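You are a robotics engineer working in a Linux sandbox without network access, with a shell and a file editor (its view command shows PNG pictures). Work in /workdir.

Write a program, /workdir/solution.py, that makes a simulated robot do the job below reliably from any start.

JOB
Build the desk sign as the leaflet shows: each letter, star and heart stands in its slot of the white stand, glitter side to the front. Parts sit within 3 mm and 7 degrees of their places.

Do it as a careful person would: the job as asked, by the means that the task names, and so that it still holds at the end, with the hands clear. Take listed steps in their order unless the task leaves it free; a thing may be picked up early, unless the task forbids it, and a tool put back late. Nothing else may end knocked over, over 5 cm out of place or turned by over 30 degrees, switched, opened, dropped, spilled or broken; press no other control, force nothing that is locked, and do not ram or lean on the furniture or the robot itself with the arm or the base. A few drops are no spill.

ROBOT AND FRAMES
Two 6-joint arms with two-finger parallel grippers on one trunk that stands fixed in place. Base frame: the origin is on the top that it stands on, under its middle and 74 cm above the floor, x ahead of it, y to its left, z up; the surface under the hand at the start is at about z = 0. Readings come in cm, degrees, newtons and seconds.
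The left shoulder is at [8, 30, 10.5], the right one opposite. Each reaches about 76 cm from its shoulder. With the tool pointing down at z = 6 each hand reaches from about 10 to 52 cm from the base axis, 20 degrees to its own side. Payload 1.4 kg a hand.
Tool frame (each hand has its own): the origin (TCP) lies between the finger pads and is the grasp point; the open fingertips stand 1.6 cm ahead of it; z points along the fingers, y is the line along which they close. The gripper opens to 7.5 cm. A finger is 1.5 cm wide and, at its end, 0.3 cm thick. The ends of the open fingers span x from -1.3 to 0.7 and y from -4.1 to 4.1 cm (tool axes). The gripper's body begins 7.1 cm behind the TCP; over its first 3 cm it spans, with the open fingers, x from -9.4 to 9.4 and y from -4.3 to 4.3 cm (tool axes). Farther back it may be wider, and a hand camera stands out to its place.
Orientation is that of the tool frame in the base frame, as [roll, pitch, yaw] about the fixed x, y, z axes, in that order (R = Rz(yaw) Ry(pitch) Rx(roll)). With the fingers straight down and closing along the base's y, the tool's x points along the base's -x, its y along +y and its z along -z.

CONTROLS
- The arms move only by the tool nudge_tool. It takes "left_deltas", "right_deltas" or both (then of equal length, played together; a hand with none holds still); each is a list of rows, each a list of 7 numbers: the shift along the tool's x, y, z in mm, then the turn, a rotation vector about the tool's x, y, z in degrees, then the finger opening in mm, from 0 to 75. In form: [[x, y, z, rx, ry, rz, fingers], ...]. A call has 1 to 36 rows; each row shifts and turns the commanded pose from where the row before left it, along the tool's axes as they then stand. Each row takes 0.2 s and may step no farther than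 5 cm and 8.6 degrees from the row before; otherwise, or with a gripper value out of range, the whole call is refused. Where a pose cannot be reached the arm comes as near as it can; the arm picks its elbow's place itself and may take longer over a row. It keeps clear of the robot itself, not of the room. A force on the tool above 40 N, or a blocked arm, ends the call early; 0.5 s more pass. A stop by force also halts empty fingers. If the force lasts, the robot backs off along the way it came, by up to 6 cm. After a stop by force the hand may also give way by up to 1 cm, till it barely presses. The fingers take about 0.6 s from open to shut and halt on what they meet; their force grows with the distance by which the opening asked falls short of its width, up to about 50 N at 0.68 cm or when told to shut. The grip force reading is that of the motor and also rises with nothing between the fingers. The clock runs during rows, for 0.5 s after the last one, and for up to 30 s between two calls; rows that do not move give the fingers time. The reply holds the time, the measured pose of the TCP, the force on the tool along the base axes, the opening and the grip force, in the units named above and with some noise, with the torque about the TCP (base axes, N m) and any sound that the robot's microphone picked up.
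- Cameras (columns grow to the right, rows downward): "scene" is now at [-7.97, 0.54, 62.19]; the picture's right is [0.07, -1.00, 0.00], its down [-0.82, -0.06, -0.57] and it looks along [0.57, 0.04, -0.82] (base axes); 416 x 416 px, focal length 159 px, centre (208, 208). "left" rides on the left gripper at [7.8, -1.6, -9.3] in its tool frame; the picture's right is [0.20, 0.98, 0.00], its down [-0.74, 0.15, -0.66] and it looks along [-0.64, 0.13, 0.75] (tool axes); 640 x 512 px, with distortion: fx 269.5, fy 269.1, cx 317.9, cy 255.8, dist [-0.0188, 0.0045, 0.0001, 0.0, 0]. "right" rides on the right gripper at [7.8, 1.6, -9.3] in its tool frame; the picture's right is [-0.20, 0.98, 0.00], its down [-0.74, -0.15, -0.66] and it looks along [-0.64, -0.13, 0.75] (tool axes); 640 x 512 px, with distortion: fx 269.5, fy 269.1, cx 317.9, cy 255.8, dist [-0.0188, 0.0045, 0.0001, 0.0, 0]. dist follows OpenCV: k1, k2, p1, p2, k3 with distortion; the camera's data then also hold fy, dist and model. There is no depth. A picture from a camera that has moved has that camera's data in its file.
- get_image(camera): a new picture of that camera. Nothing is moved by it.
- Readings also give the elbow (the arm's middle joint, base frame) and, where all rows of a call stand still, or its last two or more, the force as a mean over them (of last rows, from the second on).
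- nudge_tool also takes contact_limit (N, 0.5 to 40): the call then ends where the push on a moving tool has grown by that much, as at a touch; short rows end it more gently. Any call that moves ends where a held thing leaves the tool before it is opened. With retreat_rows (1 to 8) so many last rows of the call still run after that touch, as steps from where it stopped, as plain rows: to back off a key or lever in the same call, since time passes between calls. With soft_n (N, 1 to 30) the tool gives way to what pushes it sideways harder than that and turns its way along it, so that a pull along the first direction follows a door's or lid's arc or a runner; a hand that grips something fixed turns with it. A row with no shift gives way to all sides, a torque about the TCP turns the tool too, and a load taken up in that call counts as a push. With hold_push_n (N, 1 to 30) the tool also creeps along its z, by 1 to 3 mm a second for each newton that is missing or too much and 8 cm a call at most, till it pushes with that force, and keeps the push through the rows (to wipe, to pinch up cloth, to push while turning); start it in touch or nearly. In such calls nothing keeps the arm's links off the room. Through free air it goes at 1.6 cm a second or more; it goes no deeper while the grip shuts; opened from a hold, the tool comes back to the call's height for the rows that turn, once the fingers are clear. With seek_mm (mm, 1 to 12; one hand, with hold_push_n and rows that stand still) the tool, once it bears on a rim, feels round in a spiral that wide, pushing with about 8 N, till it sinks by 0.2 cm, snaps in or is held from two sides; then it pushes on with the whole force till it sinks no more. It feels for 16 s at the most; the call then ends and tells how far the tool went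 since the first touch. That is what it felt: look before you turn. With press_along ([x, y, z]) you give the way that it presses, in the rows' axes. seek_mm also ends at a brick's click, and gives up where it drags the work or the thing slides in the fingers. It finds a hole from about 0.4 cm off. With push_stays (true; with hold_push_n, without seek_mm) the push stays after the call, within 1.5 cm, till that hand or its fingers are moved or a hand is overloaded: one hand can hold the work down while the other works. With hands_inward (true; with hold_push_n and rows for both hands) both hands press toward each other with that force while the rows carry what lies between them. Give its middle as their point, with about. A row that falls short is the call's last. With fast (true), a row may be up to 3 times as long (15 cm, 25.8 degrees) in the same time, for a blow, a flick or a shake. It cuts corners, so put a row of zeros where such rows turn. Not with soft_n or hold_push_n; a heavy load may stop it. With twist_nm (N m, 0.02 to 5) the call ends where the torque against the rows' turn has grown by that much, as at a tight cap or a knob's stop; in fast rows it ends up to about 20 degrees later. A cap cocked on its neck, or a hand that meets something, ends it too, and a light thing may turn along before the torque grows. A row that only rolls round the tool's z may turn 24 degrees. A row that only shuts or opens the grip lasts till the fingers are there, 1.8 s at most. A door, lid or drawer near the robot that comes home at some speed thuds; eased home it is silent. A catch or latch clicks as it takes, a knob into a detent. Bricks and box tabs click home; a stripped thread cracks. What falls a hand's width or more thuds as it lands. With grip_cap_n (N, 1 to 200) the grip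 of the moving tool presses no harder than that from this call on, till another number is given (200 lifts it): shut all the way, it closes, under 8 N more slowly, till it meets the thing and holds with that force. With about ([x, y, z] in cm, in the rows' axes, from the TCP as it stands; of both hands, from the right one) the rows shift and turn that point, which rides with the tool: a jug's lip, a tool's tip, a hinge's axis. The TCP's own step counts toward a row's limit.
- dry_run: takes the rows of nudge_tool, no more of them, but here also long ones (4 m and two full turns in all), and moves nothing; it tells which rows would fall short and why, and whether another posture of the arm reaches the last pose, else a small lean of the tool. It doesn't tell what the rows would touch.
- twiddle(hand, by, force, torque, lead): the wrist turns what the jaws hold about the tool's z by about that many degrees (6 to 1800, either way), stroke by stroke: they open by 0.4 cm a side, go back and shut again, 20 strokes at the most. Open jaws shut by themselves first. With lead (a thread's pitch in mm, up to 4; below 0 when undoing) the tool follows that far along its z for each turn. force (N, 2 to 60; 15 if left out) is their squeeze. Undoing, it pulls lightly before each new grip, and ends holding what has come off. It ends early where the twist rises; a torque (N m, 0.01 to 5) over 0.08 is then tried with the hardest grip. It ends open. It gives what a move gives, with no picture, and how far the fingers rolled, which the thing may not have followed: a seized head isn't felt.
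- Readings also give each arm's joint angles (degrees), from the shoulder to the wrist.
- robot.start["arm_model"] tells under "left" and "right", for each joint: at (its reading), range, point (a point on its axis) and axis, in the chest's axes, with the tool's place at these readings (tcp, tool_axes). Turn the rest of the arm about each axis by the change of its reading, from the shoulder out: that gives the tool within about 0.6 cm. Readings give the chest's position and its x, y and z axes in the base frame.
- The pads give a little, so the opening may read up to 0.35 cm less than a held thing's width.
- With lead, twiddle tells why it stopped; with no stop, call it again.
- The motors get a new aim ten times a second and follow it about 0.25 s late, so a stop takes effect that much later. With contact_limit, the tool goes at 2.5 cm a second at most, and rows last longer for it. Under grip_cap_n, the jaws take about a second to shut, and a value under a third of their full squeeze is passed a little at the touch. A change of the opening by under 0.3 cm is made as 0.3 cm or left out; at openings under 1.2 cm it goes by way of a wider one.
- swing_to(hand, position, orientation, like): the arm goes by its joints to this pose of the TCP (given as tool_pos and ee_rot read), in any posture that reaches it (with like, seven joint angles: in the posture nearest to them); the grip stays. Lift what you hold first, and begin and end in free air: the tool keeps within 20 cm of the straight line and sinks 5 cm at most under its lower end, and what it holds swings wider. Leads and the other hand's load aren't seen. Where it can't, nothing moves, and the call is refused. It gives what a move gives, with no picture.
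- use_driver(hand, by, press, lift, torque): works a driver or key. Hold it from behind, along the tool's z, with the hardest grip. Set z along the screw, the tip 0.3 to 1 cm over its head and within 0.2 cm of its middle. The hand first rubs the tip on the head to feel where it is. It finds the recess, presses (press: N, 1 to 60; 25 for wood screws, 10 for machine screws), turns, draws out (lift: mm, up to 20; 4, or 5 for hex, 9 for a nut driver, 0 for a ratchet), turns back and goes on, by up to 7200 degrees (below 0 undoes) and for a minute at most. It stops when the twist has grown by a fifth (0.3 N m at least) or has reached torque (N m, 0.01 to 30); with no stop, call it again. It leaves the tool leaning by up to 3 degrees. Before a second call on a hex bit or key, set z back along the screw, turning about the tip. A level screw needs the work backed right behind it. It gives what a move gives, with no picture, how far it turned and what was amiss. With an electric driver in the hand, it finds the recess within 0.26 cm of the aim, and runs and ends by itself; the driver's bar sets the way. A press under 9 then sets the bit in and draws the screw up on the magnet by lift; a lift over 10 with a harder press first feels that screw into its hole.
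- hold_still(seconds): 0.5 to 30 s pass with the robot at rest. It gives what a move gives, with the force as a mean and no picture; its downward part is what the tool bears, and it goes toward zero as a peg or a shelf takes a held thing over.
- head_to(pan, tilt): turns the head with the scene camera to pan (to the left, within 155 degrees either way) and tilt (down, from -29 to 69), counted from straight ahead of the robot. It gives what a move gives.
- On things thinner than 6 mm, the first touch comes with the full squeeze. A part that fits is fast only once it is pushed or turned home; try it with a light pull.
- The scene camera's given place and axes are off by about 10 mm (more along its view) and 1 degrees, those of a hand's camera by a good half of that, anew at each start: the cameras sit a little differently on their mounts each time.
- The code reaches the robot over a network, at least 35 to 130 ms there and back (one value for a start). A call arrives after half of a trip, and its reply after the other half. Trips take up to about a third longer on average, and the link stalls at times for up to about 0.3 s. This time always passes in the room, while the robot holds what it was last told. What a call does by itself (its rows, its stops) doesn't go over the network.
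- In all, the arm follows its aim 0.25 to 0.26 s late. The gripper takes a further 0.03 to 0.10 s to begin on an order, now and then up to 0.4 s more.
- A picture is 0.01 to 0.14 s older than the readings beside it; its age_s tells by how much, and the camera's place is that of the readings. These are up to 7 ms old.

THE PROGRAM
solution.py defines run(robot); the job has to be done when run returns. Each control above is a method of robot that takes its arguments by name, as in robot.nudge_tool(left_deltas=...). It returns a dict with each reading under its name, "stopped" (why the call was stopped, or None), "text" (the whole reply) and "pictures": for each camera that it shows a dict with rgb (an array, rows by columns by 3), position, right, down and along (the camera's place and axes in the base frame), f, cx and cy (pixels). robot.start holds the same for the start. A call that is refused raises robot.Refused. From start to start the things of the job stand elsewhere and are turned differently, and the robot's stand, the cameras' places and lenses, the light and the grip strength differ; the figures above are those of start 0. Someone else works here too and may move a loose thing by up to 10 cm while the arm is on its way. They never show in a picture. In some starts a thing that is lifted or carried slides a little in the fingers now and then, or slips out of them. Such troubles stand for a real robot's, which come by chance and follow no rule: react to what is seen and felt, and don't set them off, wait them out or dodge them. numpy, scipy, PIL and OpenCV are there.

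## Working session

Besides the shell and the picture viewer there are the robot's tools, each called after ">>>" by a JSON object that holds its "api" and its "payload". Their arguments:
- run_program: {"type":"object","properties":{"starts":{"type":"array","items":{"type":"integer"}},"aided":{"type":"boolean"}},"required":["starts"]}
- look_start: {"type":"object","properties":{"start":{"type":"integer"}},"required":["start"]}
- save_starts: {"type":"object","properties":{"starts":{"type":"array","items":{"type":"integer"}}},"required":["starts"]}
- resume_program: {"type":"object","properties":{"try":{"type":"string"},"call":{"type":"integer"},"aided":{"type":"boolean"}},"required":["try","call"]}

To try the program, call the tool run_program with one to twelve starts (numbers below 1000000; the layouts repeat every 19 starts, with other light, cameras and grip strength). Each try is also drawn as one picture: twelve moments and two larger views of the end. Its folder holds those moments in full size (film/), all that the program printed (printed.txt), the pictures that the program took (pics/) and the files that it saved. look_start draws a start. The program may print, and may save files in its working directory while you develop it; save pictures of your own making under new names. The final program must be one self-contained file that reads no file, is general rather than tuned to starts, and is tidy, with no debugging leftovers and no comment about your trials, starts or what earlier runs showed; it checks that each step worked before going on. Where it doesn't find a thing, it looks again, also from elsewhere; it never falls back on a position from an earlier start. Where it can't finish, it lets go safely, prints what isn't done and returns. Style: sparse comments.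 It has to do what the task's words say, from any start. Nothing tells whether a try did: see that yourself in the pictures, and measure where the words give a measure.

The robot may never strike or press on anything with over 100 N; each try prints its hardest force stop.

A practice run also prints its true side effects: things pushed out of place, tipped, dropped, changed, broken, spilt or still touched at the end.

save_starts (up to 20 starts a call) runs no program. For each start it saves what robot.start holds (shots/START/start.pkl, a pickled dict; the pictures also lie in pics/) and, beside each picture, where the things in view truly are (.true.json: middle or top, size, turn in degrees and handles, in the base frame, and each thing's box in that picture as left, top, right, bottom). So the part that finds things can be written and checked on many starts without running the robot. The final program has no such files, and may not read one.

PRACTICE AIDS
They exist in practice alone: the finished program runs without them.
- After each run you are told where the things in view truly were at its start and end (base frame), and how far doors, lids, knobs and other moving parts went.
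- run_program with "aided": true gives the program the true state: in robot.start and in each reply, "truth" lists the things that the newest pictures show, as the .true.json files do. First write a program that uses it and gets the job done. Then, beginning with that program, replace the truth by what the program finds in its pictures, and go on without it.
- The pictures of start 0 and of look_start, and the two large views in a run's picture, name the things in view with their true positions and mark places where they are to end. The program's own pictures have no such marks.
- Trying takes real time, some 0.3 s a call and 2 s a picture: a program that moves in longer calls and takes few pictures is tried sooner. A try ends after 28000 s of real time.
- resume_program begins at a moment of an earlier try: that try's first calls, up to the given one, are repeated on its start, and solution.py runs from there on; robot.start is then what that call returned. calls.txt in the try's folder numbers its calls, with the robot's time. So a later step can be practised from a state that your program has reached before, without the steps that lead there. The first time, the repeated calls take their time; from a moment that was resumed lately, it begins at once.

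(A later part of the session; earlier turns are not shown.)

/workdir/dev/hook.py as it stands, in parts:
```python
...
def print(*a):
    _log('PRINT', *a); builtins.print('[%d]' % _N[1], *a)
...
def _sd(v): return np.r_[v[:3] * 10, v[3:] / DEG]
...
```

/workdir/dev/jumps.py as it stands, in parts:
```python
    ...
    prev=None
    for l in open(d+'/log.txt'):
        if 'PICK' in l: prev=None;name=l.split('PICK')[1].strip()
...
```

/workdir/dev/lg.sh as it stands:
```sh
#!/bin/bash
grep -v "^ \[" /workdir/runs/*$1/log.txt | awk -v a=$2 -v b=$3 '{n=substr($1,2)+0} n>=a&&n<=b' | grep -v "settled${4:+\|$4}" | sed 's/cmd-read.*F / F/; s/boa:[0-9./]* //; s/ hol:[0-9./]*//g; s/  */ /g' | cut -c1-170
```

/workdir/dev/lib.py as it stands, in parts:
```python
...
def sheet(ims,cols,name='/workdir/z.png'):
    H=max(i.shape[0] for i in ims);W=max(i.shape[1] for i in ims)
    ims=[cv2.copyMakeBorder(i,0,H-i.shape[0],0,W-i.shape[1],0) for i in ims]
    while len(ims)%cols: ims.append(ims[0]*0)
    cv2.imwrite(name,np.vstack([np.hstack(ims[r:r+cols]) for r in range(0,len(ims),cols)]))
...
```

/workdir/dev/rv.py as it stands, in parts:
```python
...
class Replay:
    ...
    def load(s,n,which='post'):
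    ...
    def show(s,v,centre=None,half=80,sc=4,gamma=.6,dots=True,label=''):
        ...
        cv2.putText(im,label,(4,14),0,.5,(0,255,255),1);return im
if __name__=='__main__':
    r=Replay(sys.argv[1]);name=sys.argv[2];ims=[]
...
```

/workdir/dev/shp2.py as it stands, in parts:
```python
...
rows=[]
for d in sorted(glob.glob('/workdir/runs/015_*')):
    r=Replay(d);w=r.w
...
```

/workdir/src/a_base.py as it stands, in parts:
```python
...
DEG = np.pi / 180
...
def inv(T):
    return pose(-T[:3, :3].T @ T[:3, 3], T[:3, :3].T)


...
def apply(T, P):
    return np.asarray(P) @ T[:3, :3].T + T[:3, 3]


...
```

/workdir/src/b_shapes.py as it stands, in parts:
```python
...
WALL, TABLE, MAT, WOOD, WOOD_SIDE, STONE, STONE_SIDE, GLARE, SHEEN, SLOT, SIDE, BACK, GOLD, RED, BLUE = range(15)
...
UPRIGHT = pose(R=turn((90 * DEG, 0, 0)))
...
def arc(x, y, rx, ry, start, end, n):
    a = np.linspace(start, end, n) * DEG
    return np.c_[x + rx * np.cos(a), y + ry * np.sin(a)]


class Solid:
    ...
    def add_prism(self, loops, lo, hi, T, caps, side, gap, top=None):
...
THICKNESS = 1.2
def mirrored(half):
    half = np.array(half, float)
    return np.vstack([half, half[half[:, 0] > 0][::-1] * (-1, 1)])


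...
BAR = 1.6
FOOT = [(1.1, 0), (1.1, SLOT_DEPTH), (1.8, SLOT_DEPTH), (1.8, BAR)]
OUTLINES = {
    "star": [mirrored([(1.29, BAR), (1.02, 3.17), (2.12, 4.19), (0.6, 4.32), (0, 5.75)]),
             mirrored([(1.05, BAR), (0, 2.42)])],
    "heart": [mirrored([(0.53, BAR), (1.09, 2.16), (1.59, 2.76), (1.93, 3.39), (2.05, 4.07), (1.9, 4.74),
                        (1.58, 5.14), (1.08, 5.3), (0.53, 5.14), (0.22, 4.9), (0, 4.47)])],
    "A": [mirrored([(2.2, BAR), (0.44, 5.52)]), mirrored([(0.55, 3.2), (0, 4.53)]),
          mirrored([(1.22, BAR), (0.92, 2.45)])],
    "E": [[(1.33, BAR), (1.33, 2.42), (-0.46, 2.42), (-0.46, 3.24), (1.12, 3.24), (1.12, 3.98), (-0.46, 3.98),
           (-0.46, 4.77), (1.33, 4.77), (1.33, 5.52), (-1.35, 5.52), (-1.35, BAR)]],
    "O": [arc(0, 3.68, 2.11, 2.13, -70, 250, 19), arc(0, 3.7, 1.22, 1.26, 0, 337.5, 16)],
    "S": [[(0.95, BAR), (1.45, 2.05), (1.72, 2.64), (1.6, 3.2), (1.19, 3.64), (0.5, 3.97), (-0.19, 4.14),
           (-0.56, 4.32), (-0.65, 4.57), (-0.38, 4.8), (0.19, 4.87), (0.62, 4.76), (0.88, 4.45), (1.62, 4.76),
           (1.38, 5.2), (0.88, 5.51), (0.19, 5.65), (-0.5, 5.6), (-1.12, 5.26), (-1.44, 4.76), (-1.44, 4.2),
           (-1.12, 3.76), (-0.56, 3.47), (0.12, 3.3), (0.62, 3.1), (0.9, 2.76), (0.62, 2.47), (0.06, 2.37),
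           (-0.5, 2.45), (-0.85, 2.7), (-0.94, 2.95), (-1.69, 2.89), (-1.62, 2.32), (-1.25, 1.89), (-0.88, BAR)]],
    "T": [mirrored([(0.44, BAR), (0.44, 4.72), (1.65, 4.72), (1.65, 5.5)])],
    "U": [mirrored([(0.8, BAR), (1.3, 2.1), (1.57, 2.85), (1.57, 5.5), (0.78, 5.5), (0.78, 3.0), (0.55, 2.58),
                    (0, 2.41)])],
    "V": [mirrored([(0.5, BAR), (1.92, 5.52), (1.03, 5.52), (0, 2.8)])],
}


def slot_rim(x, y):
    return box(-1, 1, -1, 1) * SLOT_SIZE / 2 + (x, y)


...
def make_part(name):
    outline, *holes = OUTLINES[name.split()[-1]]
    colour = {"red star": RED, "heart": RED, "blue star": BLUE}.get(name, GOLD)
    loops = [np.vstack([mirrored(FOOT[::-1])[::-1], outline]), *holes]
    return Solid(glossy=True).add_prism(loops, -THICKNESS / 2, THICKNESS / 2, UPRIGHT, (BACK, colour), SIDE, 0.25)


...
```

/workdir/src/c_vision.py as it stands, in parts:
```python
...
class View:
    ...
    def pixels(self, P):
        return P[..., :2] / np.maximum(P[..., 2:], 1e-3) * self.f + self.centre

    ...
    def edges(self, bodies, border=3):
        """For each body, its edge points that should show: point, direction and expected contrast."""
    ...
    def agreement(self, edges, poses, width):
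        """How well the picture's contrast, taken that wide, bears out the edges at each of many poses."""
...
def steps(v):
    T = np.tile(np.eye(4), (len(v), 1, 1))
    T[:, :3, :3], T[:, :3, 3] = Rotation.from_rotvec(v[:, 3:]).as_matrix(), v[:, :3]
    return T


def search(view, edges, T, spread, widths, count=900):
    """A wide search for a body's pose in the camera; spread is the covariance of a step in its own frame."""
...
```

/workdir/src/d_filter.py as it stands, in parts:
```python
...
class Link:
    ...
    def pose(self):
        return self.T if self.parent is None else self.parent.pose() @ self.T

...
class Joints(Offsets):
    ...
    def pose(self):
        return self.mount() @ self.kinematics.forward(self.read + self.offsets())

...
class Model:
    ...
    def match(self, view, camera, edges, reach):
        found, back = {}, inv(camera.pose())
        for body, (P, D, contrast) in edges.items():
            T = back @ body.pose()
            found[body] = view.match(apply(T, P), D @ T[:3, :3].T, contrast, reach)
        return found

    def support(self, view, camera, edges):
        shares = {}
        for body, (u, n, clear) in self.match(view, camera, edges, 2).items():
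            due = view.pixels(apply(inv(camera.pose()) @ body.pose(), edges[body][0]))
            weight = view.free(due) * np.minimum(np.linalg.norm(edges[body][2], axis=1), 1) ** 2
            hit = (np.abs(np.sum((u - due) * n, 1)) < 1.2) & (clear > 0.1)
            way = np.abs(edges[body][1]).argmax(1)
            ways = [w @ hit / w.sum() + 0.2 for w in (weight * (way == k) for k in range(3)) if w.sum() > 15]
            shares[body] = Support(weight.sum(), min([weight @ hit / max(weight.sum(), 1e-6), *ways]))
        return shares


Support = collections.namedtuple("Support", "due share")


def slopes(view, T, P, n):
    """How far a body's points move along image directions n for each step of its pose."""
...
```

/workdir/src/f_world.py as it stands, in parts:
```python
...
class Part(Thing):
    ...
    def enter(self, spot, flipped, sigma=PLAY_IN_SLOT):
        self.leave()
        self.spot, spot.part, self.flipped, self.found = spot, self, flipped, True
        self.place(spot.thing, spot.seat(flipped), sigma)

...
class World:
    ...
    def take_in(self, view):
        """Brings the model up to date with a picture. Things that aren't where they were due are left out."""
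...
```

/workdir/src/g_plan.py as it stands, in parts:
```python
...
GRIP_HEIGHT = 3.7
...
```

```bash
cd /workdir; cp -r src /tmp/src_015; python - <<'EOF'
import re
p='src/b_shapes.py';s=open(p).read()
a=s.index('OUTLINES = {');b=s.index('def slot_rim')
s=s[:a]+'''OUTLINES = {
    "star": [mirrored([(1.33, BAR), (1.02, 3.11), (2.17, 4.12), (0.62, 4.3), (0, 5.72)]),
             mirrored([(1.05, BAR), (0, 2.4)])],
    "heart": [mirrored([(0.53, BAR), (1.09, 2.16), (1.61, 2.75), (1.96, 3.38), (2.11, 4.08), (1.96, 4.76),
                        (1.6, 5.15), (1.08, 5.32), (0.53, 5.14), (0.23, 4.88), (0, 4.47)])],
    "A": [mirrored([(2.25, BAR), (0.49, 5.52)]), mirrored([(0.55, 3.2), (0, 4.53)]),
          mirrored([(1.22, BAR), (0.92, 2.45)])],
    "E": [[(1.36, BAR), (1.36, 2.39), (-0.46, 2.39), (-0.46, 3.2), (1.16, 3.2), (1.16, 3.96), (-0.46, 3.96),
           (-0.46, 4.74), (1.35, 4.74), (1.35, 5.53), (-1.38, 5.53), (-1.38, BAR)]],
    "O": [arc(0, 3.7, 2.14, 2.14, -70, 250, 19), arc(0, 3.69, 1.23, 1.27, 0, 337.5, 16)],
    "S": [[(0.95, BAR), (1.46, 2.05), (1.78, 2.63), (1.63, 3.21), (1.21, 3.67), (0.51, 3.98), (-0.19, 4.14),
           (-0.56, 4.32), (-0.65, 4.57), (-0.38, 4.8), (0.19, 4.87), (0.62, 4.76), (0.87, 4.43), (1.68, 4.71),
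           (1.39, 5.2), (0.89, 5.53), (0.2, 5.65), (-0.53, 5.62), (-1.15, 5.28), (-1.48, 4.77), (-1.47, 4.19),
           (-1.16, 3.7), (-0.56, 3.46), (0.12, 3.3), (0.62, 3.1), (0.9, 2.76), (0.62, 2.46), (0.06, 2.37),
           (-0.5, 2.45), (-0.85, 2.7), (-0.93, 2.97), (-1.72, 2.87), (-1.63, 2.32), (-1.25, 1.89), (-0.88, BAR)]],
    "T": [mirrored([(0.44, BAR), (0.44, 4.69), (1.67, 4.69), (1.67, 5.52)])],
    "U": [mirrored([(0.8, BAR), (1.33, 2.09), (1.63, 2.82), (1.63, 5.51), (0.76, 5.51), (0.76, 2.99), (0.57, 2.56),
                    (0, 2.39)])],
    "V": [mirrored([(0.51, BAR), (1.96, 5.52), (1.03, 5.52), (0, 2.76)])],
}


'''+s[b:]
s=s.replace("add_prism(loops, -THICKNESS / 2, THICKNESS / 2, UPRIGHT, (BACK, colour), SIDE, 0.25)","add_prism(loops, -0.59, 0.57, UPRIGHT, (BACK, colour), SIDE, 0.25)")
open(p,'w').write(s)
p='src/d_filter.py';s=open(p).read()
a=s.index('    def support(');b=s.index('Support = collections')
s=s[:a]+'''    def support(self, view, camera, edges):
        shares = {}
        for body, (P, D, contrast) in edges.items():
            T = inv(camera.pose()) @ body.pose()
            Q = apply(T, P)
            slack = np.clip(0.085 * view.f / Q[:, 2].mean(), 1.2, 2.2)
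            u, n, clear = view.match(Q, D @ T[:3, :3].T, contrast, round(slack + 0.8))
            weight = view.free(view.pixels(Q)) * np.minimum(np.linalg.norm(contrast, axis=1), 1) ** 2
            hit = (np.abs(np.sum((u - view.pixels(Q)) * n, 1)) < slack) & (clear > 0.1)
            way = np.abs(D).argmax(1)
            ways = [w @ hit / w.sum() + 0.2 for w in (weight * (way == k) for k in range(3)) if w.sum() > 15]
            shares[body] = Support(weight.sum(), min([weight @ hit / max(weight.sum(), 1e-6), *ways]))
        return shares


'''+s[b:]
open(p,'w').write(s)
EOF
cat > dev/shares.py <<'EOF'
# share statistics after refitting, for present parts and for parts wrongly assumed in empty slots
from rv import *
import multiprocessing as mp
cv2.setNumThreads(1)
def one(d):
    r=Replay(d);w=r.w;out=[];rng=np.random.default_rng(0)
    for f in sorted(glob.glob(d+'/v*.pkl'))[::int(sys.argv[1])]:
        n=int(f[-7:-4]);v=r.load(n,'pre')
        if not v.eye or not w.parts['V'].found: continue
        w.take_in(v)
        for t,s in v.supports.items():
            if s.due>12: out.append((d[-3:],n,t.name,('held' if t.parent in[h.tool for h in w.hands] else 'stand' if t.parent is w.stand else 'holder') if isinstance(t,Part) else t.name,s.due,s.share))
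        free=[s for s in w.spots if not s.part]
        for p in w.parts.values():
            if p.spot and free: p.enter(free.pop(rng.integers(len(free))),0)
            else: p.found=False
        E=w.edges(v)
        for t,s in w.model.support(v,v.camera,E).items():
            if isinstance(t,Part) and s.due>12: out.append((d[-3:],n,t.name,'fake',s.due,s.share))
    return out
if __name__=='__main__':
    out=sum(mp.Pool(2).map(one,sorted(glob.glob('/workdir/runs/015_*'))),[])
    pickle.dump(out,open('/tmp/shares.pkl','wb'))
    for k in sorted({o[3] for o in out}):
        s=np.array([o[5] for o in out if o[3]==k]);print(k,len(s),np.percentile(s,[0,1,5,25,50,75,95,99]),'<.4:',(s<.4).sum())
    print([(o[0],o[1],o[2],o[3],int(o[4]),round(float(o[5]),2)) for o in out if o[3]!='fake' and o[5]<.4][:60])
EOF
cd dev; time OMP_NUM_THREADS=1 python shares.py 2
```

```text
board 423 [0.45 0.67 0.82 0.99 1.   1.   1.   1.  ] <.4: 0
fake 1459 [0.   0.   0.   0.   0.04 0.11 0.33 0.59] <.4: 1413
held 232 [0.26 0.32 0.44 0.75 0.88 0.95 1.   1.  ] <.4: 7
holder 1484 [0.07 0.51 0.67 0.85 0.94 0.98 1.   1.  ] <.4: 5
stand 868 [0.14 0.4  0.65 0.89 0.96 0.99 1.   1.  ] <.4: 9
[('100', 66, 'red star', 'stand', 57, 0.38), ('100', 98, 'heart', 'holder', 54, 0.2), ('103', 160, 'S', 'held', 35, 0.3), ('103', 162, 'S', 'held', 28, 0.35), ('103', 168, 'S', 'stand', 23, 0.3), ('103', 170, 'holder', 'holder', 14, 0.07), ('103', 170, 'S', 'stand', 13, 0.14), ('103', 176, 'S', 'stand', 42, 0.25), ('103', 188, 'S', 'stand', 50, 0.23), ('104', 8, 'O', 'holder', 33, 0.39), ('104', 112, 'O', 'stand', 56, 0.38), ('104', 146, 'heart', 'held', 14, 0.36), ('105', 8, 'heart', 'holder', 28, 0.4), ('106', 88, 'V', 'stand', 45, 0.36), ('106', 88, 'E', 'stand', 12, 0.39), ('107', 120, 'S', 'held', 17, 0.4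), ('107', 146, 'A', 'held', 36, 0.37), ('107', 152, 'A', 'held', 37, 0.26), ('107', 154, 'A', 'held', 39, 0.27), ('108', 58, 'A', 'holder', 25, 0.26), ('109', 108, 'blue star', 'stand', 35, 0.39)]
real	1m49.989s
user	2m58.674s
sys	0m6.025s
```

```bash
cd /workdir/dev; cat > cu2.py <<'EOF'
from rv import *
ims=[]
for run,name,n in [a.split(':') for a in sys.argv[1:]]:
    r=Replay(glob.glob('../runs/*'+run)[-1]);v=r.load(int(n),'pre');r.w.take_in(v);name=name.replace('_',' ')
    ims.append(r.show(v,apply(r.w.parts[name].pose(),(0,0,3)),half=100,sc=2.2,gamma=.5,label=f'{run} {n} {name} {v.supports[r.w.parts[name]].share:.2f}'))
sheet(ims,3)
EOF
python cu2.py 015_start100:red_star:66 015_start100:heart:98 015_start104:O:112 015_start106:V:88 015_start108:A:58 015_start109:blue_star:108
```

```text
(no output)
```

View /workdir/z.png

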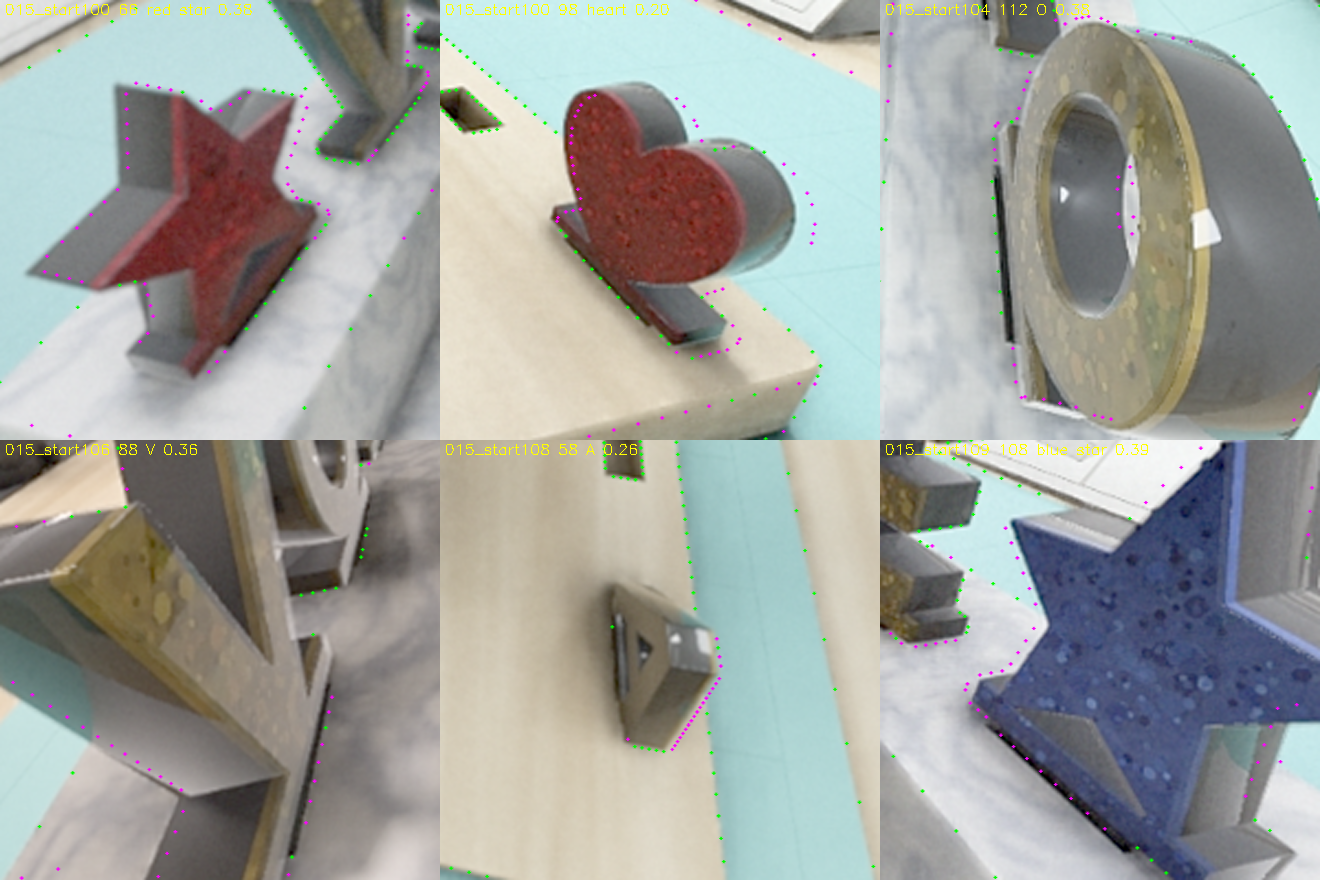

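```bash
cd /workdir/dev; cat > slip.py <<'EOF'
from rv import *
import re,multiprocessing as mp
cv2.setNumThreads(1)
def one(d):
    r=Replay(d);w=r.w;out=[]
    for l in open(d+'/log.txt'):
        m=re.search(r' v(\d+) (left|right).*grip d.*true \[([^\]]*)\]',l)
        if not m: continue
        n=int(m[1]);t=np.array(m[3].split(),float);v=r.load(n,'post');h=v.eye
        if not h.part: continue
        p=h.part;E=w.edges(v)
        if p not in E: out.append((d[-3:],n,p.name,t,0,0,0,np.zeros(6)));continue
        e=E[p];T=inv(v.T)@p.pose()
        g=np.array([(x,0,z,0,a*DEG,0) for z in np.arange(-2.6,.35,.07) for x in(-.2,-.1,0,.1,.2) for a in(-4,-2,0,2,4)])
        C=pose((0,0,GRIP_HEIGHT));H=T@C@steps(g)@inv(C)
        s=v.agreement(e,H,2.0)
        near=np.abs(g[:,2])<.15;far=np.abs(g[:,2])>.25
        out.append((d[-3:],n,p.name,t,len(e[0]),s[near].max(),s[far].max(),g[s.argmax()]))
    return out
if __name__=='__main__':
    out=sum(mp.Pool(2).map(one,sorted(glob.glob('/workdir/runs/015_*'))),[])
    ok=np.array([(o[4],o[5],o[6]) for o in out if np.abs(o[3]).max()<2.6]);print(len(ok),np.percentile(ok[:,0],[0,5,50]),np.percentile(ok[:,1],[0,5,50]),np.percentile(ok[:,1]-ok[:,2],[0,1,5,25,50]))
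    for o in out:
        if abs(o[3][2])>2.6 or o[5]-o[6]<0.0: print(o[0],o[1],o[2],o[3],o[4],'%.2f %.2f'%o[5:7],_sd(o[7]) if 0 else o[7][[0,2]],round(o[7][4]/DEG))
EOF
time OMP_NUM_THREADS=1 python slip.py
```

```text
368 [ 0.  9. 17.] [0.   0.52 0.69] [-0.18 -0.13 -0.06 -0.    0.03]
100 35 E [-0.89  0.11 -2.47] 15 0.71 0.72 [-0.1  -0.15] 0
100 36 E [-0.84  0.53 -2.37] 15 0.68 0.71 [-0.1  -0.29] -4
100 53 blue star [-0.53 -0.16 -0.55] 11 0.59 0.60 [-0.2  -0.78] 4
100 54 blue star [-1.17 -0.15 -4.99] 15 0.63 0.75 [-0.2  -0.43] -4
100 55 blue star [-0.86  0.15 -4.61] 13 0.69 0.72 [ 0.1  -0.36] 4
100 65 U [-0.29  0.4  -3.63] 31 0.76 0.76 [-0.1  -0.29] -2
100 66 U [ 0.13  0.04 -3.61] 25 0.52 0.57 [ 0.   -0.29] 0
100 76 S [-1.8   1.07  0.97] 24 0.69 0.72 [ 0.2  -0.29] -2
100 77 S [-1.16  0.86  0.75] 18 0.70 0.72 [ 0.2  -0.29] -2
100 78 S [  0.68  -0.3  -22.89] 17 0.45 0.58 [ 0.1  -1.62] 2
100 79 S [  0.49   0.21 -19.93] 17 0.39 0.61 [ 0.1  -1.41] 2
100 83 S [ -2.58  -1.31 -10.46] 24 0.40 0.45 [-0.2  -1.62] 4
100 84 S [ -1.88   0.8  -11.71] 21 0.50 0.48 [ 0.   -0.08] 0
100 85 S [ -3.48   0.56 -10.56] 20 0.41 0.53 [-0.2  -1.62] 0
100 88 S [ -1.85   0.32 -10.59] 26 0.37 0.49 [-0.2  -0.43] 4
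100 89 S [-3.45  2.71 -9.9 ] 26 0.55 0.50 [ 0.2  -0.15] 2
100 92 S [ -0.84   0.06 -11.09] 31 0.54 0.68 [-0.2  -1.06] -2
100 93 S [ -0.94  -0.22 -10.26] 26 0.60 0.60 [ 0.   -0.08] 4
100 94 S [ -1.33   0.55 -10.2 ] 22 0.62 0.60 [ 0.1  -0.08] 4
100 95 S [-1.53  0.72 -9.86] 24 0.58 0.54 [ 0.2  -0.15] 4
100 96 S [-3.03  0.65 -9.42] 26 0.60 0.64 [-0.2  -1.13] 4
100 105 S [-0.28 -1.77  0.57] 15 0.47 0.48 [-0.2  0.2] -2
100 110 S [ 1.3   0.86 -0.31] 13 0.75 0.75 [-0.2  -0.36] -4
100 118 A [ 2.05 -1.15  0.51] 8 0.55 0.56 [ 0.   -0.22] 4
100 119 A [ 0.77  0.86 -1.28] 11 0.76 0.77 [-0.2   0.27] -4
101 32 V [ 1.15 -0.81 -1.32] 16 0.65 0.65 [-0.2  -0.22] 0
103 25 O [-1.11  1.16  0.13] 21 0.63 0.67 [ 0.2  -0.85] -4
103 28 O [ 0.11 -0.21 -0.19] 21 0.63 0.66 [ 0.2  -1.27] 2
103 29 O [ 0.04  0.42 -0.73] 21 0.61 0.71 [ 0.2  -0.85] 4
103 30 O [ 0.2   0.71 -0.64] 21 0.63 0.69 [ 0.2  -0.78] 0
103 32 O [ 1.14  0.41 -1.44] 16 0.71 0.72 [ 0.   -0.29] 2
103 33 O [ 0.88  0.35 -1.17] 14 0.71 0.71 [ 0.   -0.36] 4
103 35 O [ 0.81 -0.14 -1.12] 20 0.62 0.66 [ 0.2  -0.15] 4
103 36 O [ 0.92  0.67 -0.  ] 16 0.69 0.70 [ 0.2  -0.15] 4
103 39 O [ 0.27  0.31 -0.75] 16 0.65 0.71 [ 0.2  -0.22] 4
103 40 O [ 0.75  0.52 -0.43] 18 0.70 0.72 [ 0.1  -0.29] 4
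103 41 O [ 0.59  0.68 -0.92] 16 0.66 0.69 [ 0.2  -0.22] 4
103 42 O [ 0.26  0.4  -0.29] 17 0.66 0.70 [ 0.2  -0.15] 4
103 45 O [ 0.96  0.08 -0.34] 16 0.67 0.68 [ 0.1  -0.22] 4
103 46 O [ 1.06  0.17 -0.02] 20 0.67 0.67 [ 0.1  -0.22] 4
103 48 O [ 1.07  0.42 -0.26] 20 0.64 0.66 [ 0.2  -0.71] 2
103 50 O [ 0.26  0.21 -0.51] 20 0.60 0.68 [ 0.1  -0.36] 2
103 51 O [ 0.31  0.15 -1.34] 19 0.67 0.70 [ 0.1  -0.29] 4
103 53 O [ 0.74  0.33 -3.84] 15 0.57 0.71 [ 0.2  -0.36] -2
103 67 E [-0.18 -0.72 -1.8 ] 15 0.55 0.60 [-0.1  -0.85] -4
103 69 E [-0.48 -0.88 -2.12] 13 0.79 0.80 [ 0.1  -0.15] 0
103 79 red star [-0.92  1.02 -0.02] 16 0.79 0.80 [-0.2  -0.29] -4
103 81 red star [ 0.08 -0.52 -4.52] 20 0.72 0.75 [ 0.1  -0.43] 4
103 82 red star [ 0.04  0.04 -4.62] 12 0.68 0.74 [ 0.2  -0.43] 4
103 83 red star [ 0.73 -0.44 -4.74] 13 0.69 0.75 [ 0.  -0.5] -2
103 84 red star [ 0.61  0.03 -5.58] 8 0.62 0.73 [-0.2  -0.64] -4
103 93 red star [-0.1  -1.1  -1.93] 16 0.69 0.69 [-0.1  -0.15] 0
103 95 red star [ 0.79 -0.98 -1.88] 11 0.66 0.67 [ 0.2  -0.15] 4
103 97 red star [ 3.82 -1.17 -9.45] 21 0.56 0.62 [ 0.1  -0.99] 0
103 98 red star [ 4.   -0.75 -9.98] 23 0.48 0.51 [ 0.2  -1.13] -2
103 134 S [ 2.22 -0.17  6.52] 12 0.54 0.60 [0.1  0.34] -4
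103 135 S [ 2.59 -0.22  6.5 ] 13 0.49 0.50 [0.   0.34] 2
103 136 S [ 1.84 -0.59  7.39] 20 0.43 0.51 [-0.2  -0.85] -4
103 137 S [ 2.49 -0.66  6.59] 25 0.38 0.43 [-0.1  -0.71] -2
103 138 S [ 1.73 -0.28  7.4 ] 24 0.40 0.42 [-0.2 -0.5] 2
103 142 S [ 7.83 -0.99  5.7 ] 10 0.51 0.49 [ 0.2  -0.01] -2
103 143 S [ 7.21 -0.29  5.49] 12 0.73 0.71 [ 0.2  -0.01] -4
103 144 S [ 7.71 -0.36  6.23] 21 0.44 0.48 [ 0.2  -0.29] -2
103 145 S [ 6.62 -1.07  6.57] 17 0.46 0.43 [0.2  0.06] -4
103 147 S [ 6.1  -0.72  5.99] 17 0.72 0.73 [0.1  0.27] -4
103 148 S [ 6.62 -0.95  5.73] 13 0.71 0.70 [0.2 0.2] 0
103 149 S [ 6.5  -0.55  5.68] 13 0.51 0.58 [-0.2  -0.57] -4
103 150 S [ 6.21 -0.7   6.24] 16 0.51 0.49 [0.2  0.13] -4
103 151 S [ 5.82 -0.56  5.65] 15 0.54 0.55 [ 0.2  -0.15] -2
103 155 S [10.11 -1.11  3.75] 11 0.69 0.70 [ 0.2  -0.15] -4
103 156 S [10.58 -1.1   4.47] 13 0.68 0.69 [ 0.2  -0.15] -4
103 157 S [ 9.83 -0.53  3.82] 13 0.55 0.58 [ 0.2  -0.15] -2
103 158 S [10.06 -1.04  4.4 ] 11 0.48 0.54 [ 0.2  -0.15] -2
103 159 S [ 9.69 -0.3   4.32] 15 0.39 0.61 [ 0.  -1.2] 4
103 163 S [ 3.6  -0.38 11.85] 25 0.31 0.37 [-0.2   0.34] -4
103 165 S [ 4.41 -0.5   7.39] 21 0.63 0.66 [0.   0.27] -4
103 166 S [ 5.46 -1.1   7.92] 16 0.66 0.67 [0.   0.27] -2
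103 172 A [ 0.88 -0.44 -0.04] 15 0.45 0.63 [-0.2  -0.85] -4
103 175 A [ 0.96  0.89 -0.56] 20 0.65 0.66 [ 0.2  -0.22] -2
103 189 heart [ 0.98  0.31 -1.73] 20 0.59 0.60 [-0.1  -0.22] 0
104 14 O [-0.43  0.12 -6.25] 23 0.50 0.50 [0.   0.27] 0
104 15 O [-0.21 -0.62 -6.13] 24 0.46 0.45 [ 0.   -0.15] 0
104 16 O [ 0.68 -1.63 -5.75] 24 0.54 0.53 [ 0.   -0.15] 0
104 17 O [ 1.02 -2.01 -5.84] 22 0.44 0.41 [ 0.   -0.01] 0
104 23 O [ 1.12 -1.54 -5.04] 10 0.76 0.70 [-0.2  -0.15] 0
104 32 V [-1.57  1.37 -3.51] 0 0.00 0.00 [0. 0.] 0
104 33 V [-0.54  1.44 -5.05] 0 0.00 0.00 [0. 0.] 0
104 34 V [ 1.27 -1.5  -5.91] 0 0.00 0.00 [0. 0.] 0
104 40 V [ 1.1  -1.48 -5.72] 16 0.72 0.74 [-0.1  -0.43] 2
104 41 V [ 1.16  1.36 -2.95] 17 0.68 0.79 [-0.2  -0.85] 4
104 42 V [ 0.92  0.99 -3.  ] 16 0.68 0.80 [-0.1  -0.85] 0
104 44 V [ 0.25  0.43 -0.41] 16 0.69 0.79 [-0.2  -0.64] 0
104 45 V [ 0.64  0.86 -0.45] 16 0.72 0.78 [-0.1  -0.57] 4
104 46 V [ 0.34  0.8  -0.87] 10 0.71 0.73 [-0.2  -0.43] -4
104 52 T [-1.91 -0.17  3.96] 6 0.79 0.80 [ 0.1  -0.15] 4
104 53 T [ 2.92 -2.32  3.58] 11 0.78 0.79 [ 0.   -0.22] 0
104 54 T [ 2.11 -0.85  4.28] 6 0.75 0.74 [ 0.1  -0.15] 4
104 60 T [ 1.13 -0.9   3.73] 13 0.63 0.55 [ 0.2  -0.01] 4
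104 68 E [ 0.94 -1.41  7.22] 19 0.65 0.57 [ 0.   -0.01] -2
104 76 red star [ 0.78  0.71 -5.94] 17 0.62 0.58 [-0.2  -0.08] 0
104 77 red star [-2.65  2.87  2.71] 16 0.66 0.59 [-0.2   0.13] -4
104 78 red star [-1.15  1.35  3.48] 15 0.76 0.74 [-0.2   0.06] -4
104 84 red star [-1.55  1.02  4.65] 5 0.80 0.79 [ 0.   -0.08] -2
104 85 red star [ 2.25 -2.41  4.01] 11 0.78 0.79 [ 0.1  -0.29] -2
104 86 red star [ 0.72 -1.5   5.11] 5 0.69 0.66 [ 0.   -0.08] -2
104 92 red star [ 2.17 -1.    4.48] 14 0.75 0.68 [0.2 0.2] 0
104 101 blue star [ 0.66 -1.04  6.5 ] 18 0.70 0.62 [0.1  0.13] 0
104 103 blue star [ 0.53  1.43 -5.02] 24 0.67 0.77 [ 0.   -0.43] 0
104 109 U [-0.58  0.77  4.92] 12 0.69 0.69 [ 0.   -0.01] 0
104 111 U [ 0.33  0.03 -0.85] 7 0.59 0.73 [-0.1  -0.43] 0
104 114 U [-0.61 -1.95  1.75] 12 0.51 0.53 [-0.2  -0.22] -4
104 117 U [ 1.67  1.26 -1.14] 24 0.78 0.79 [ 0.1  -0.29] -2
104 118 U [ 1.43 -1.03 -0.84] 7 0.61 0.71 [ 0.2  -0.22] 2
104 119 U [ 0.94 -0.98 -0.83] 6 0.55 0.70 [-0.2 -0.5] -4
104 120 U [ 1.01 -0.97 -0.93] 6 0.58 0.71 [-0.2 -0.5] -4
104 130 S [ 0.43 -1.26 -3.07] 9 0.59 0.60 [-0.2  -0.22] -2
104 139 A [ 1.79 -3.36  5.38] 16 0.50 0.42 [ 0.   -0.01] 2
104 147 heart [ 0.4   1.62 -5.37] 10 0.49 0.44 [ 0.1  -0.08] -4
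104 148 heart [-0.82  1.34 -5.21] 18 0.75 0.72 [ 0.   -0.01] -2
104 149 heart [-0.14 -0.81 -5.41] 10 0.65 0.62 [ 0.2  -0.08] 4
104 155 heart [ 0.04 -1.88 -5.64] 20 0.71 0.64 [ 0.2  -0.01] -4
104 156 heart [ 1.59  1.8  -6.86] 12 0.65 0.80 [-0.2  -0.85] 0
104 157 heart [ 0.52  0.71 -6.09] 18 0.36 0.66 [ 0.2  -2.11] 4
104 161 heart [-0.2  -0.33 -0.3 ] 22 0.64 0.65 [0.2  0.27] 2
104 162 heart [ 0.23 -0.13 -0.08] 17 0.71 0.75 [0.2  0.27] 2
104 163 heart [-0.46  0.49  0.29] 14 0.65 0.65 [0.2  0.27] 2
105 20 O [-1.12 -1.35 -0.08] 26 0.59 0.66 [-0.1  -1.41] -4
105 21 O [ 0.11  0.42 -1.21] 26 0.51 0.53 [-0.2  -0.36] 2
105 22 O [ 0.04  0.69 -0.22] 30 0.50 0.54 [-0.2 -1.2] 4
105 62 U [-0.71  1.1  -0.36] 22 0.77 0.77 [-0.2  0.2] 0
105 71 S [ 0.72  0.96 -1.04] 16 0.70 0.72 [-0.1  -0.29] 4
105 79 A [ 0.85  0.16 -1.14] 17 0.67 0.67 [-0.2   0.27] -2
106 10 V [-1.74  1.44  1.78] 14 0.65 0.67 [ 0.2  -0.22] 2
106 11 V [-1.4  -1.92  1.04] 17 0.74 0.74 [0.  0.2] 2
106 18 V [-1.65 -1.84 -0.75] 10 0.73 0.74 [ 0.2  -0.22] 2
106 32 T [-1.14  1.24  0.87] 14 0.75 0.76 [ 0.   -0.22] 4
106 50 red star [-0.49 -1.43  0.4 ] 20 0.62 0.74 [-0.2 -1.9] 0
106 77 U [ 0.71  1.95 -0.05] 11 0.59 0.69 [ 0.   -0.43] 2
106 80 U [ 1.48 -0.73 -0.35] 11 0.63 0.63 [-0.2  -0.22] 4
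106 94 A [ 0.14 -1.87  0.66] 13 0.46 0.46 [-0.2  -0.36] 4
107 21 O [ 0.3  -0.29  0.53] 17 0.62 0.63 [ 0.2  -1.55] -4
107 48 E [ 0.88 -0.67 -0.23] 22 0.54 0.59 [-0.1  -0.57] -2
107 68 red star [ 0.91  0.16 -0.51] 11 0.56 0.63 [ 0.2  -1.41] -4
107 76 blue star [ 1.08 -0.53 -0.39] 10 0.66 0.69 [0.1  0.27] 4
107 77 blue star [ 1.17 -0.65 -0.59] 13 0.60 0.65 [ 0.2  -0.36] -4
107 78 blue star [ 1.27 -0.43  0.11] 9 0.52 0.65 [-0.2  -0.99] 4
107 91 blue star [-0.24 -0.03  0.41] 19 0.67 0.68 [-0.2  0.2] -4
107 98 U [ 0.23  0.96 -2.22] 28 0.75 0.75 [ 0.   -0.22] -2
107 129 S [-0.74 -0.29 -0.07] 18 0.57 0.63 [-0.1  -0.78] 4
107 130 S [-1.   -0.37 -4.16] 21 0.64 0.70 [ 0.   -0.36] 4
107 131 S [-1.5   0.09 -4.33] 16 0.65 0.67 [-0.1  -0.22] 2
107 132 S [-1.75 -0.37 -3.61] 14 0.57 0.58 [ 0.   -0.36] 4
107 138 A [ 0.17  1.53 -0.77] 18 0.70 0.78 [-0.2  -0.43] 0
107 139 A [-0.86  0.56 -1.11] 14 0.69 0.75 [-0.2  -0.43] 0
107 140 A [-0.12 -0.32 -0.48] 8 0.73 0.79 [-0.2  -0.43] 4
107 143 A [-0.73  0.   -0.46] 14 0.69 0.72 [-0.2  -0.36] -2
107 144 A [-1.07  0.18 -0.73] 17 0.68 0.75 [-0.2  -0.36] -2
107 148 A [0.77 0.59 4.12] 19 0.71 0.69 [ 0.   -0.08] 2
107 149 A [1.18 0.6  5.24] 16 0.75 0.74 [ 0.   -0.01] 2
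107 150 A [0.71 0.89 6.18] 18 0.70 0.69 [-0.1  -0.22] 0
107 151 A [1.6  0.43 7.58] 17 0.72 0.74 [-0.2  -0.43] -2
107 155 A [ 2.18  1.14 10.67] 17 0.66 0.68 [ 0.   -0.29] 4
107 156 A [1.61 1.08 9.74] 16 0.75 0.75 [ 0.   -0.29] 4
108 21 O [-2.65 -0.04 -2.63] 22 0.58 0.67 [-0.2  -0.29] -4
108 22 O [-2.38  0.73 -2.3 ] 18 0.62 0.68 [-0.1  -0.29] 2
108 46 E [-1.45 -0.14  0.17] 21 0.62 0.63 [-0.1  -0.78] 2
108 62 blue star [ 0.06 -0.54 -1.05] 9 0.37 0.38 [-0.1   0.27] 0
108 64 blue star [-0.81 -0.09 -0.51] 9 0.72 0.72 [ 0.   -0.22] -4
108 79 U [-0.28  0.1  -0.9 ] 32 0.73 0.74 [ 0.1  -0.43] -4
108 86 S [0.1  0.15 0.81] 22 0.57 0.57 [ 0.1  -0.15] 2
108 88 S [-0.02  0.09  0.64] 24 0.78 0.79 [ 0.2  -0.29] -2
108 94 S [0.73 0.51 0.34] 12 0.45 0.61 [-0.2  -1.55] 4
108 95 S [ 0.63  0.19 -6.34] 14 0.49 0.73 [-0.2  -0.99] 2
108 96 S [ 0.56  0.51 -6.25] 13 0.51 0.70 [ 0.   -0.85] 4
108 98 S [ 0.73  0.64 -0.39] 17 0.68 0.75 [ 0.   -0.29] 4
108 99 S [ 1.05  0.15 -1.  ] 19 0.66 0.72 [-0.1  -0.36] 4
108 105 A [ 0.31  1.64 -0.75] 21 0.61 0.63 [-0.1  -0.22] 2
108 106 A [-0.43  0.16 -0.39] 23 0.74 0.76 [-0.1  -0.22] 4
108 107 A [-0.17  0.29  0.14] 15 0.78 0.78 [-0.1  -0.22] 2
109 18 O [-1.87  0.61 -0.2 ] 25 0.63 0.66 [ 0.1  -0.92] 2
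109 36 E [-0.22 -0.23  0.28] 18 0.74 0.75 [-0.1  -0.15] 4
109 59 blue star [0.51 0.23 0.04] 15 0.75 0.76 [-0.2   0.27] -4
109 60 blue star [0.47 0.06 0.15] 13 0.75 0.78 [-0.2   0.27] -2
109 78 S [1.6  0.63 0.05] 17 0.70 0.70 [ 0.2  -0.15] -2
109 79 S [1.01 0.83 0.29] 16 0.67 0.73 [ 0.2  -1.55] -4
109 80 S [0.79 0.86 0.28] 18 0.56 0.63 [ 0.2  -1.76] -4
109 81 S [0.38 0.93 0.07] 15 0.46 0.57 [ 0.1  -1.55] -2
109 98 A [ 0.58  0.84 -1.07] 13 0.71 0.72 [-0.2   0.27] -4
real	0m13.867s
user	0m23.455s
sys	0m0.978s
```

```bash
cd /workdir/dev; for r in 100 103 104 107 108; do echo $r; grep -A1 INSPECT ../runs/015_start$r/log.txt | grep " v[0-9]" | sed 's/sta:[0-9./]* //; s/boa:[0-9./]* //; s/ hol:[0-9./]*//g; s/  */ /g' | cut -c1-150; done
```

```text
100
[106] v037 right E:42/0.88 | grip d [-1.32 0.05 -2.16 1.18] sd [0.5 0.43 0.79] true [-0.06 0.46 -1.21] tilt 0/1
[158] v056 right blu:42/1.00 | grip d [-0.86 0.08 -4.44 1.67] sd [0.4 0.39 0.4 ] true [-0.78 0.14 -0.25] tilt 2/2
[188] v067 right U:30/0.89 | grip d [ 0.1 0.05 -3.59 -0.27] sd [0.68 0.46 0.79] true [ 0.16 0.06 -0.05] tilt 1/0
[231] v080 left S:45/0.49 | grip d [ 0.69 -0.23 -9.22 3.9 ] sd [0.86 0.54 1.2 ] true [ -1.39 0.36 -10.75] tilt 1/3
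[250] v086 left S:44/0.48 | grip d [-2.15 -0.05 0.14 2.73] sd [0.84 0.48 1.46] true [ -2.08 0.4 -10.75] tilt 1/2
[289] v097 left S:43/0.93 | grip d [ -7.46 -0.22 -10.59 1.04] sd [0.77 0.5 0.91] true [2.8 0.66 1.4 ] tilt 4/3
[319] v108 left S:26/0.68 | grip d [-1.47 0.07 0.82 -2.32] sd [0.44 0.39 0.73] true [ 1.05 0.33 -1.17] tilt 0/2
[383] v129 left hea:28/0.72 | grip d [-1.38 0.05 1.36 0.6 ] sd [0.51 0.39 0.76] true [-0.18 -0.15 -0.63] tilt 0/1
103
[52] v016 left V:37/0.86 | grip d [-0.1 -0.06 1.76 0.48] sd [0.44 0.39 0.72] true [ 0.97 0.14 -1.02] tilt 1/1
[102] v031 left O:38/0.97 | grip d [-0.64 0.13 0.65 -0.17] sd [0.42 0.41 0.44] true [ 0.89 0.71 -1.3 ] tilt 0/1
[121] v037 left !O:29/0.25 | grip d [ 0.01 -0. -0. 0.02] sd [6.6 4.04 8.12] true [ 0.9 0.67 -0. ] tilt 1/0
[161] v049 left O:35/1.00 | grip d [ 0.41 0.06 1.11 -0.76] sd [0.42 0.41 0.44] true [ 1.01 0.47 -0.37] tilt 1/1
[232] v071 right E:37/0.88 | grip d [ 0.1 -0.1 -0.91 -0.48] sd [0.41 0.38 0.72] true [-0.62 -0.25 -0.07] tilt 1/1
[273] v085 left red:55/0.89 | grip d [-0.31 0.56 -4.63 0.88] sd [0.36 0.38 0.38] true [0.49 0. 0.07] tilt 1/2
[295] v091 left red:62/0.74 | grip d [ 0.78 0.4 1.36 -1.31] sd [0.37 0.36 0.46] true [-0.08 -0.3 -1.2 ] tilt 1/1
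[317] v099 left red:72/0.92 | grip d [ 3.54 1.07 -10.08 -0.41] sd [0.37 0.37 0.36] true [ 0.71 -0.8 0.16] tilt 1/2
[423] v131 left S:38/0.52 | grip d [-6.63 -0.02 -4.82 9.44] sd [0.7 0.45 1.32] true [1.99 0.25 6.87] tilt 1/9
[452] v139 left S:41/0.49 | grip d [-1.46 0.05 0.83 -7.66] sd [0.55 0.51 0.76] true [ 7.73 -0.27 5.83] tilt 9/8
[504] v152 left S:46/0.42 | grip d [-4.34 0.02 1.75 0.21] sd [0.57 0.44 0.83] true [10. -0.59 3.95] tilt 1/0
[535] v160 left S:33/0.47 | grip d [ 3.45 -0.04 -7.13 3.99] sd [0.8 0.44 0.8 ] true [ 3.42 -0.25 11.85] tilt 2/4
[618] v188 left hea:24/0.62 !S:48/0.28 !A:43/0.38 | grip d [ 1.39 0.05 1.08 -2.66] sd [0.69 0.55 1.61] true [ 0.65 0.52 -1.38] tilt 1/3
104
[130] v043 right V:43/0.88 | grip d [ 0.74 -0.21 -2.43 0.37] sd [0.41 0.42 0.89] true [ 0.46 0.27 -0.56] tilt 1/0
[340] v112 left U:7/1.00 !O:56/0.20 | grip d [-0.08 0.24 -2.06 1.01] sd [1.54 1.58 5.69] true [-0.03 -0.47 1.16] tilt 1/0
[381] v122 left U:21/0.70 !O:54/0.35 | grip d [-0.35 -0.03 -0.79 0.6 ] sd [0.4 0.57 0.75] true [-0.76 -0.69 0.33] tilt 3/2
[489] v158 right | grip d [ 0.96 0. -0.33 0.89] sd [5.18 3.92 7.39] true [-0.76 0.76 -5.82] tilt 1/1
107
[108] v035 right T:23/1.00 | grip d [-2.62 0.14 1.39 2.1 ] sd [0.62 0.45 1. ] true [ 0.61 -0.07 -0.08] tilt 1/2
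[194] v060 right E:29/0.97 | grip d [-1.46 0.07 1.56 0.89] sd [0.5 0.44 0.9 ] true [-0.93 0.33 -1.08] tilt 1/1
[243] v079 right blu:12/1.00 | grip d [ 4.37 -0.04 0.15 -3.72] sd [1.88 1.23 4.64] true [-1.3 -0.41 0.05] tilt 2/5
[413] v141 right A:25/0.59 | grip d [-0.8 0.06 -0.31 1.64] sd [0.45 0.46 0.73] true [-0.12 -0.31 -0.15] tilt 1/2
[424] v145 right !A:38/0.32 | grip d [0.01 0. 0.04 0.01] sd [6.56 4.03 8.06] true [-0.12 0.15 0.25] tilt 1/1
[450] v152 right !A:38/0.28 | grip d [-0. -0. 0. 0.] sd [6.69 4.21 8.84] true [1.59 0.44 7.58] tilt 7/1
108
[63] v023 right O:42/0.98 | grip d [-4.16 0.13 -2.19 4.43] sd [0.65 0.48 0.72] true [-0.27 -0.31 -1.08] tilt 4/5
[281] v097 right S:27/0.76 | grip d [ 0.85 0.03 -5.4 -1.74] sd [0.67 0.47 1.08] true [ 0.57 0.56 -0.87] tilt 0/2
```

```bash
cd /workdir/dev; python cu2.py 015_start103:S:131 015_start103:O:37 015_start107:A:145 015_start100:S:80 015_start107:blue_star:79 015_start104:U:112
```

```text
(no output)
```

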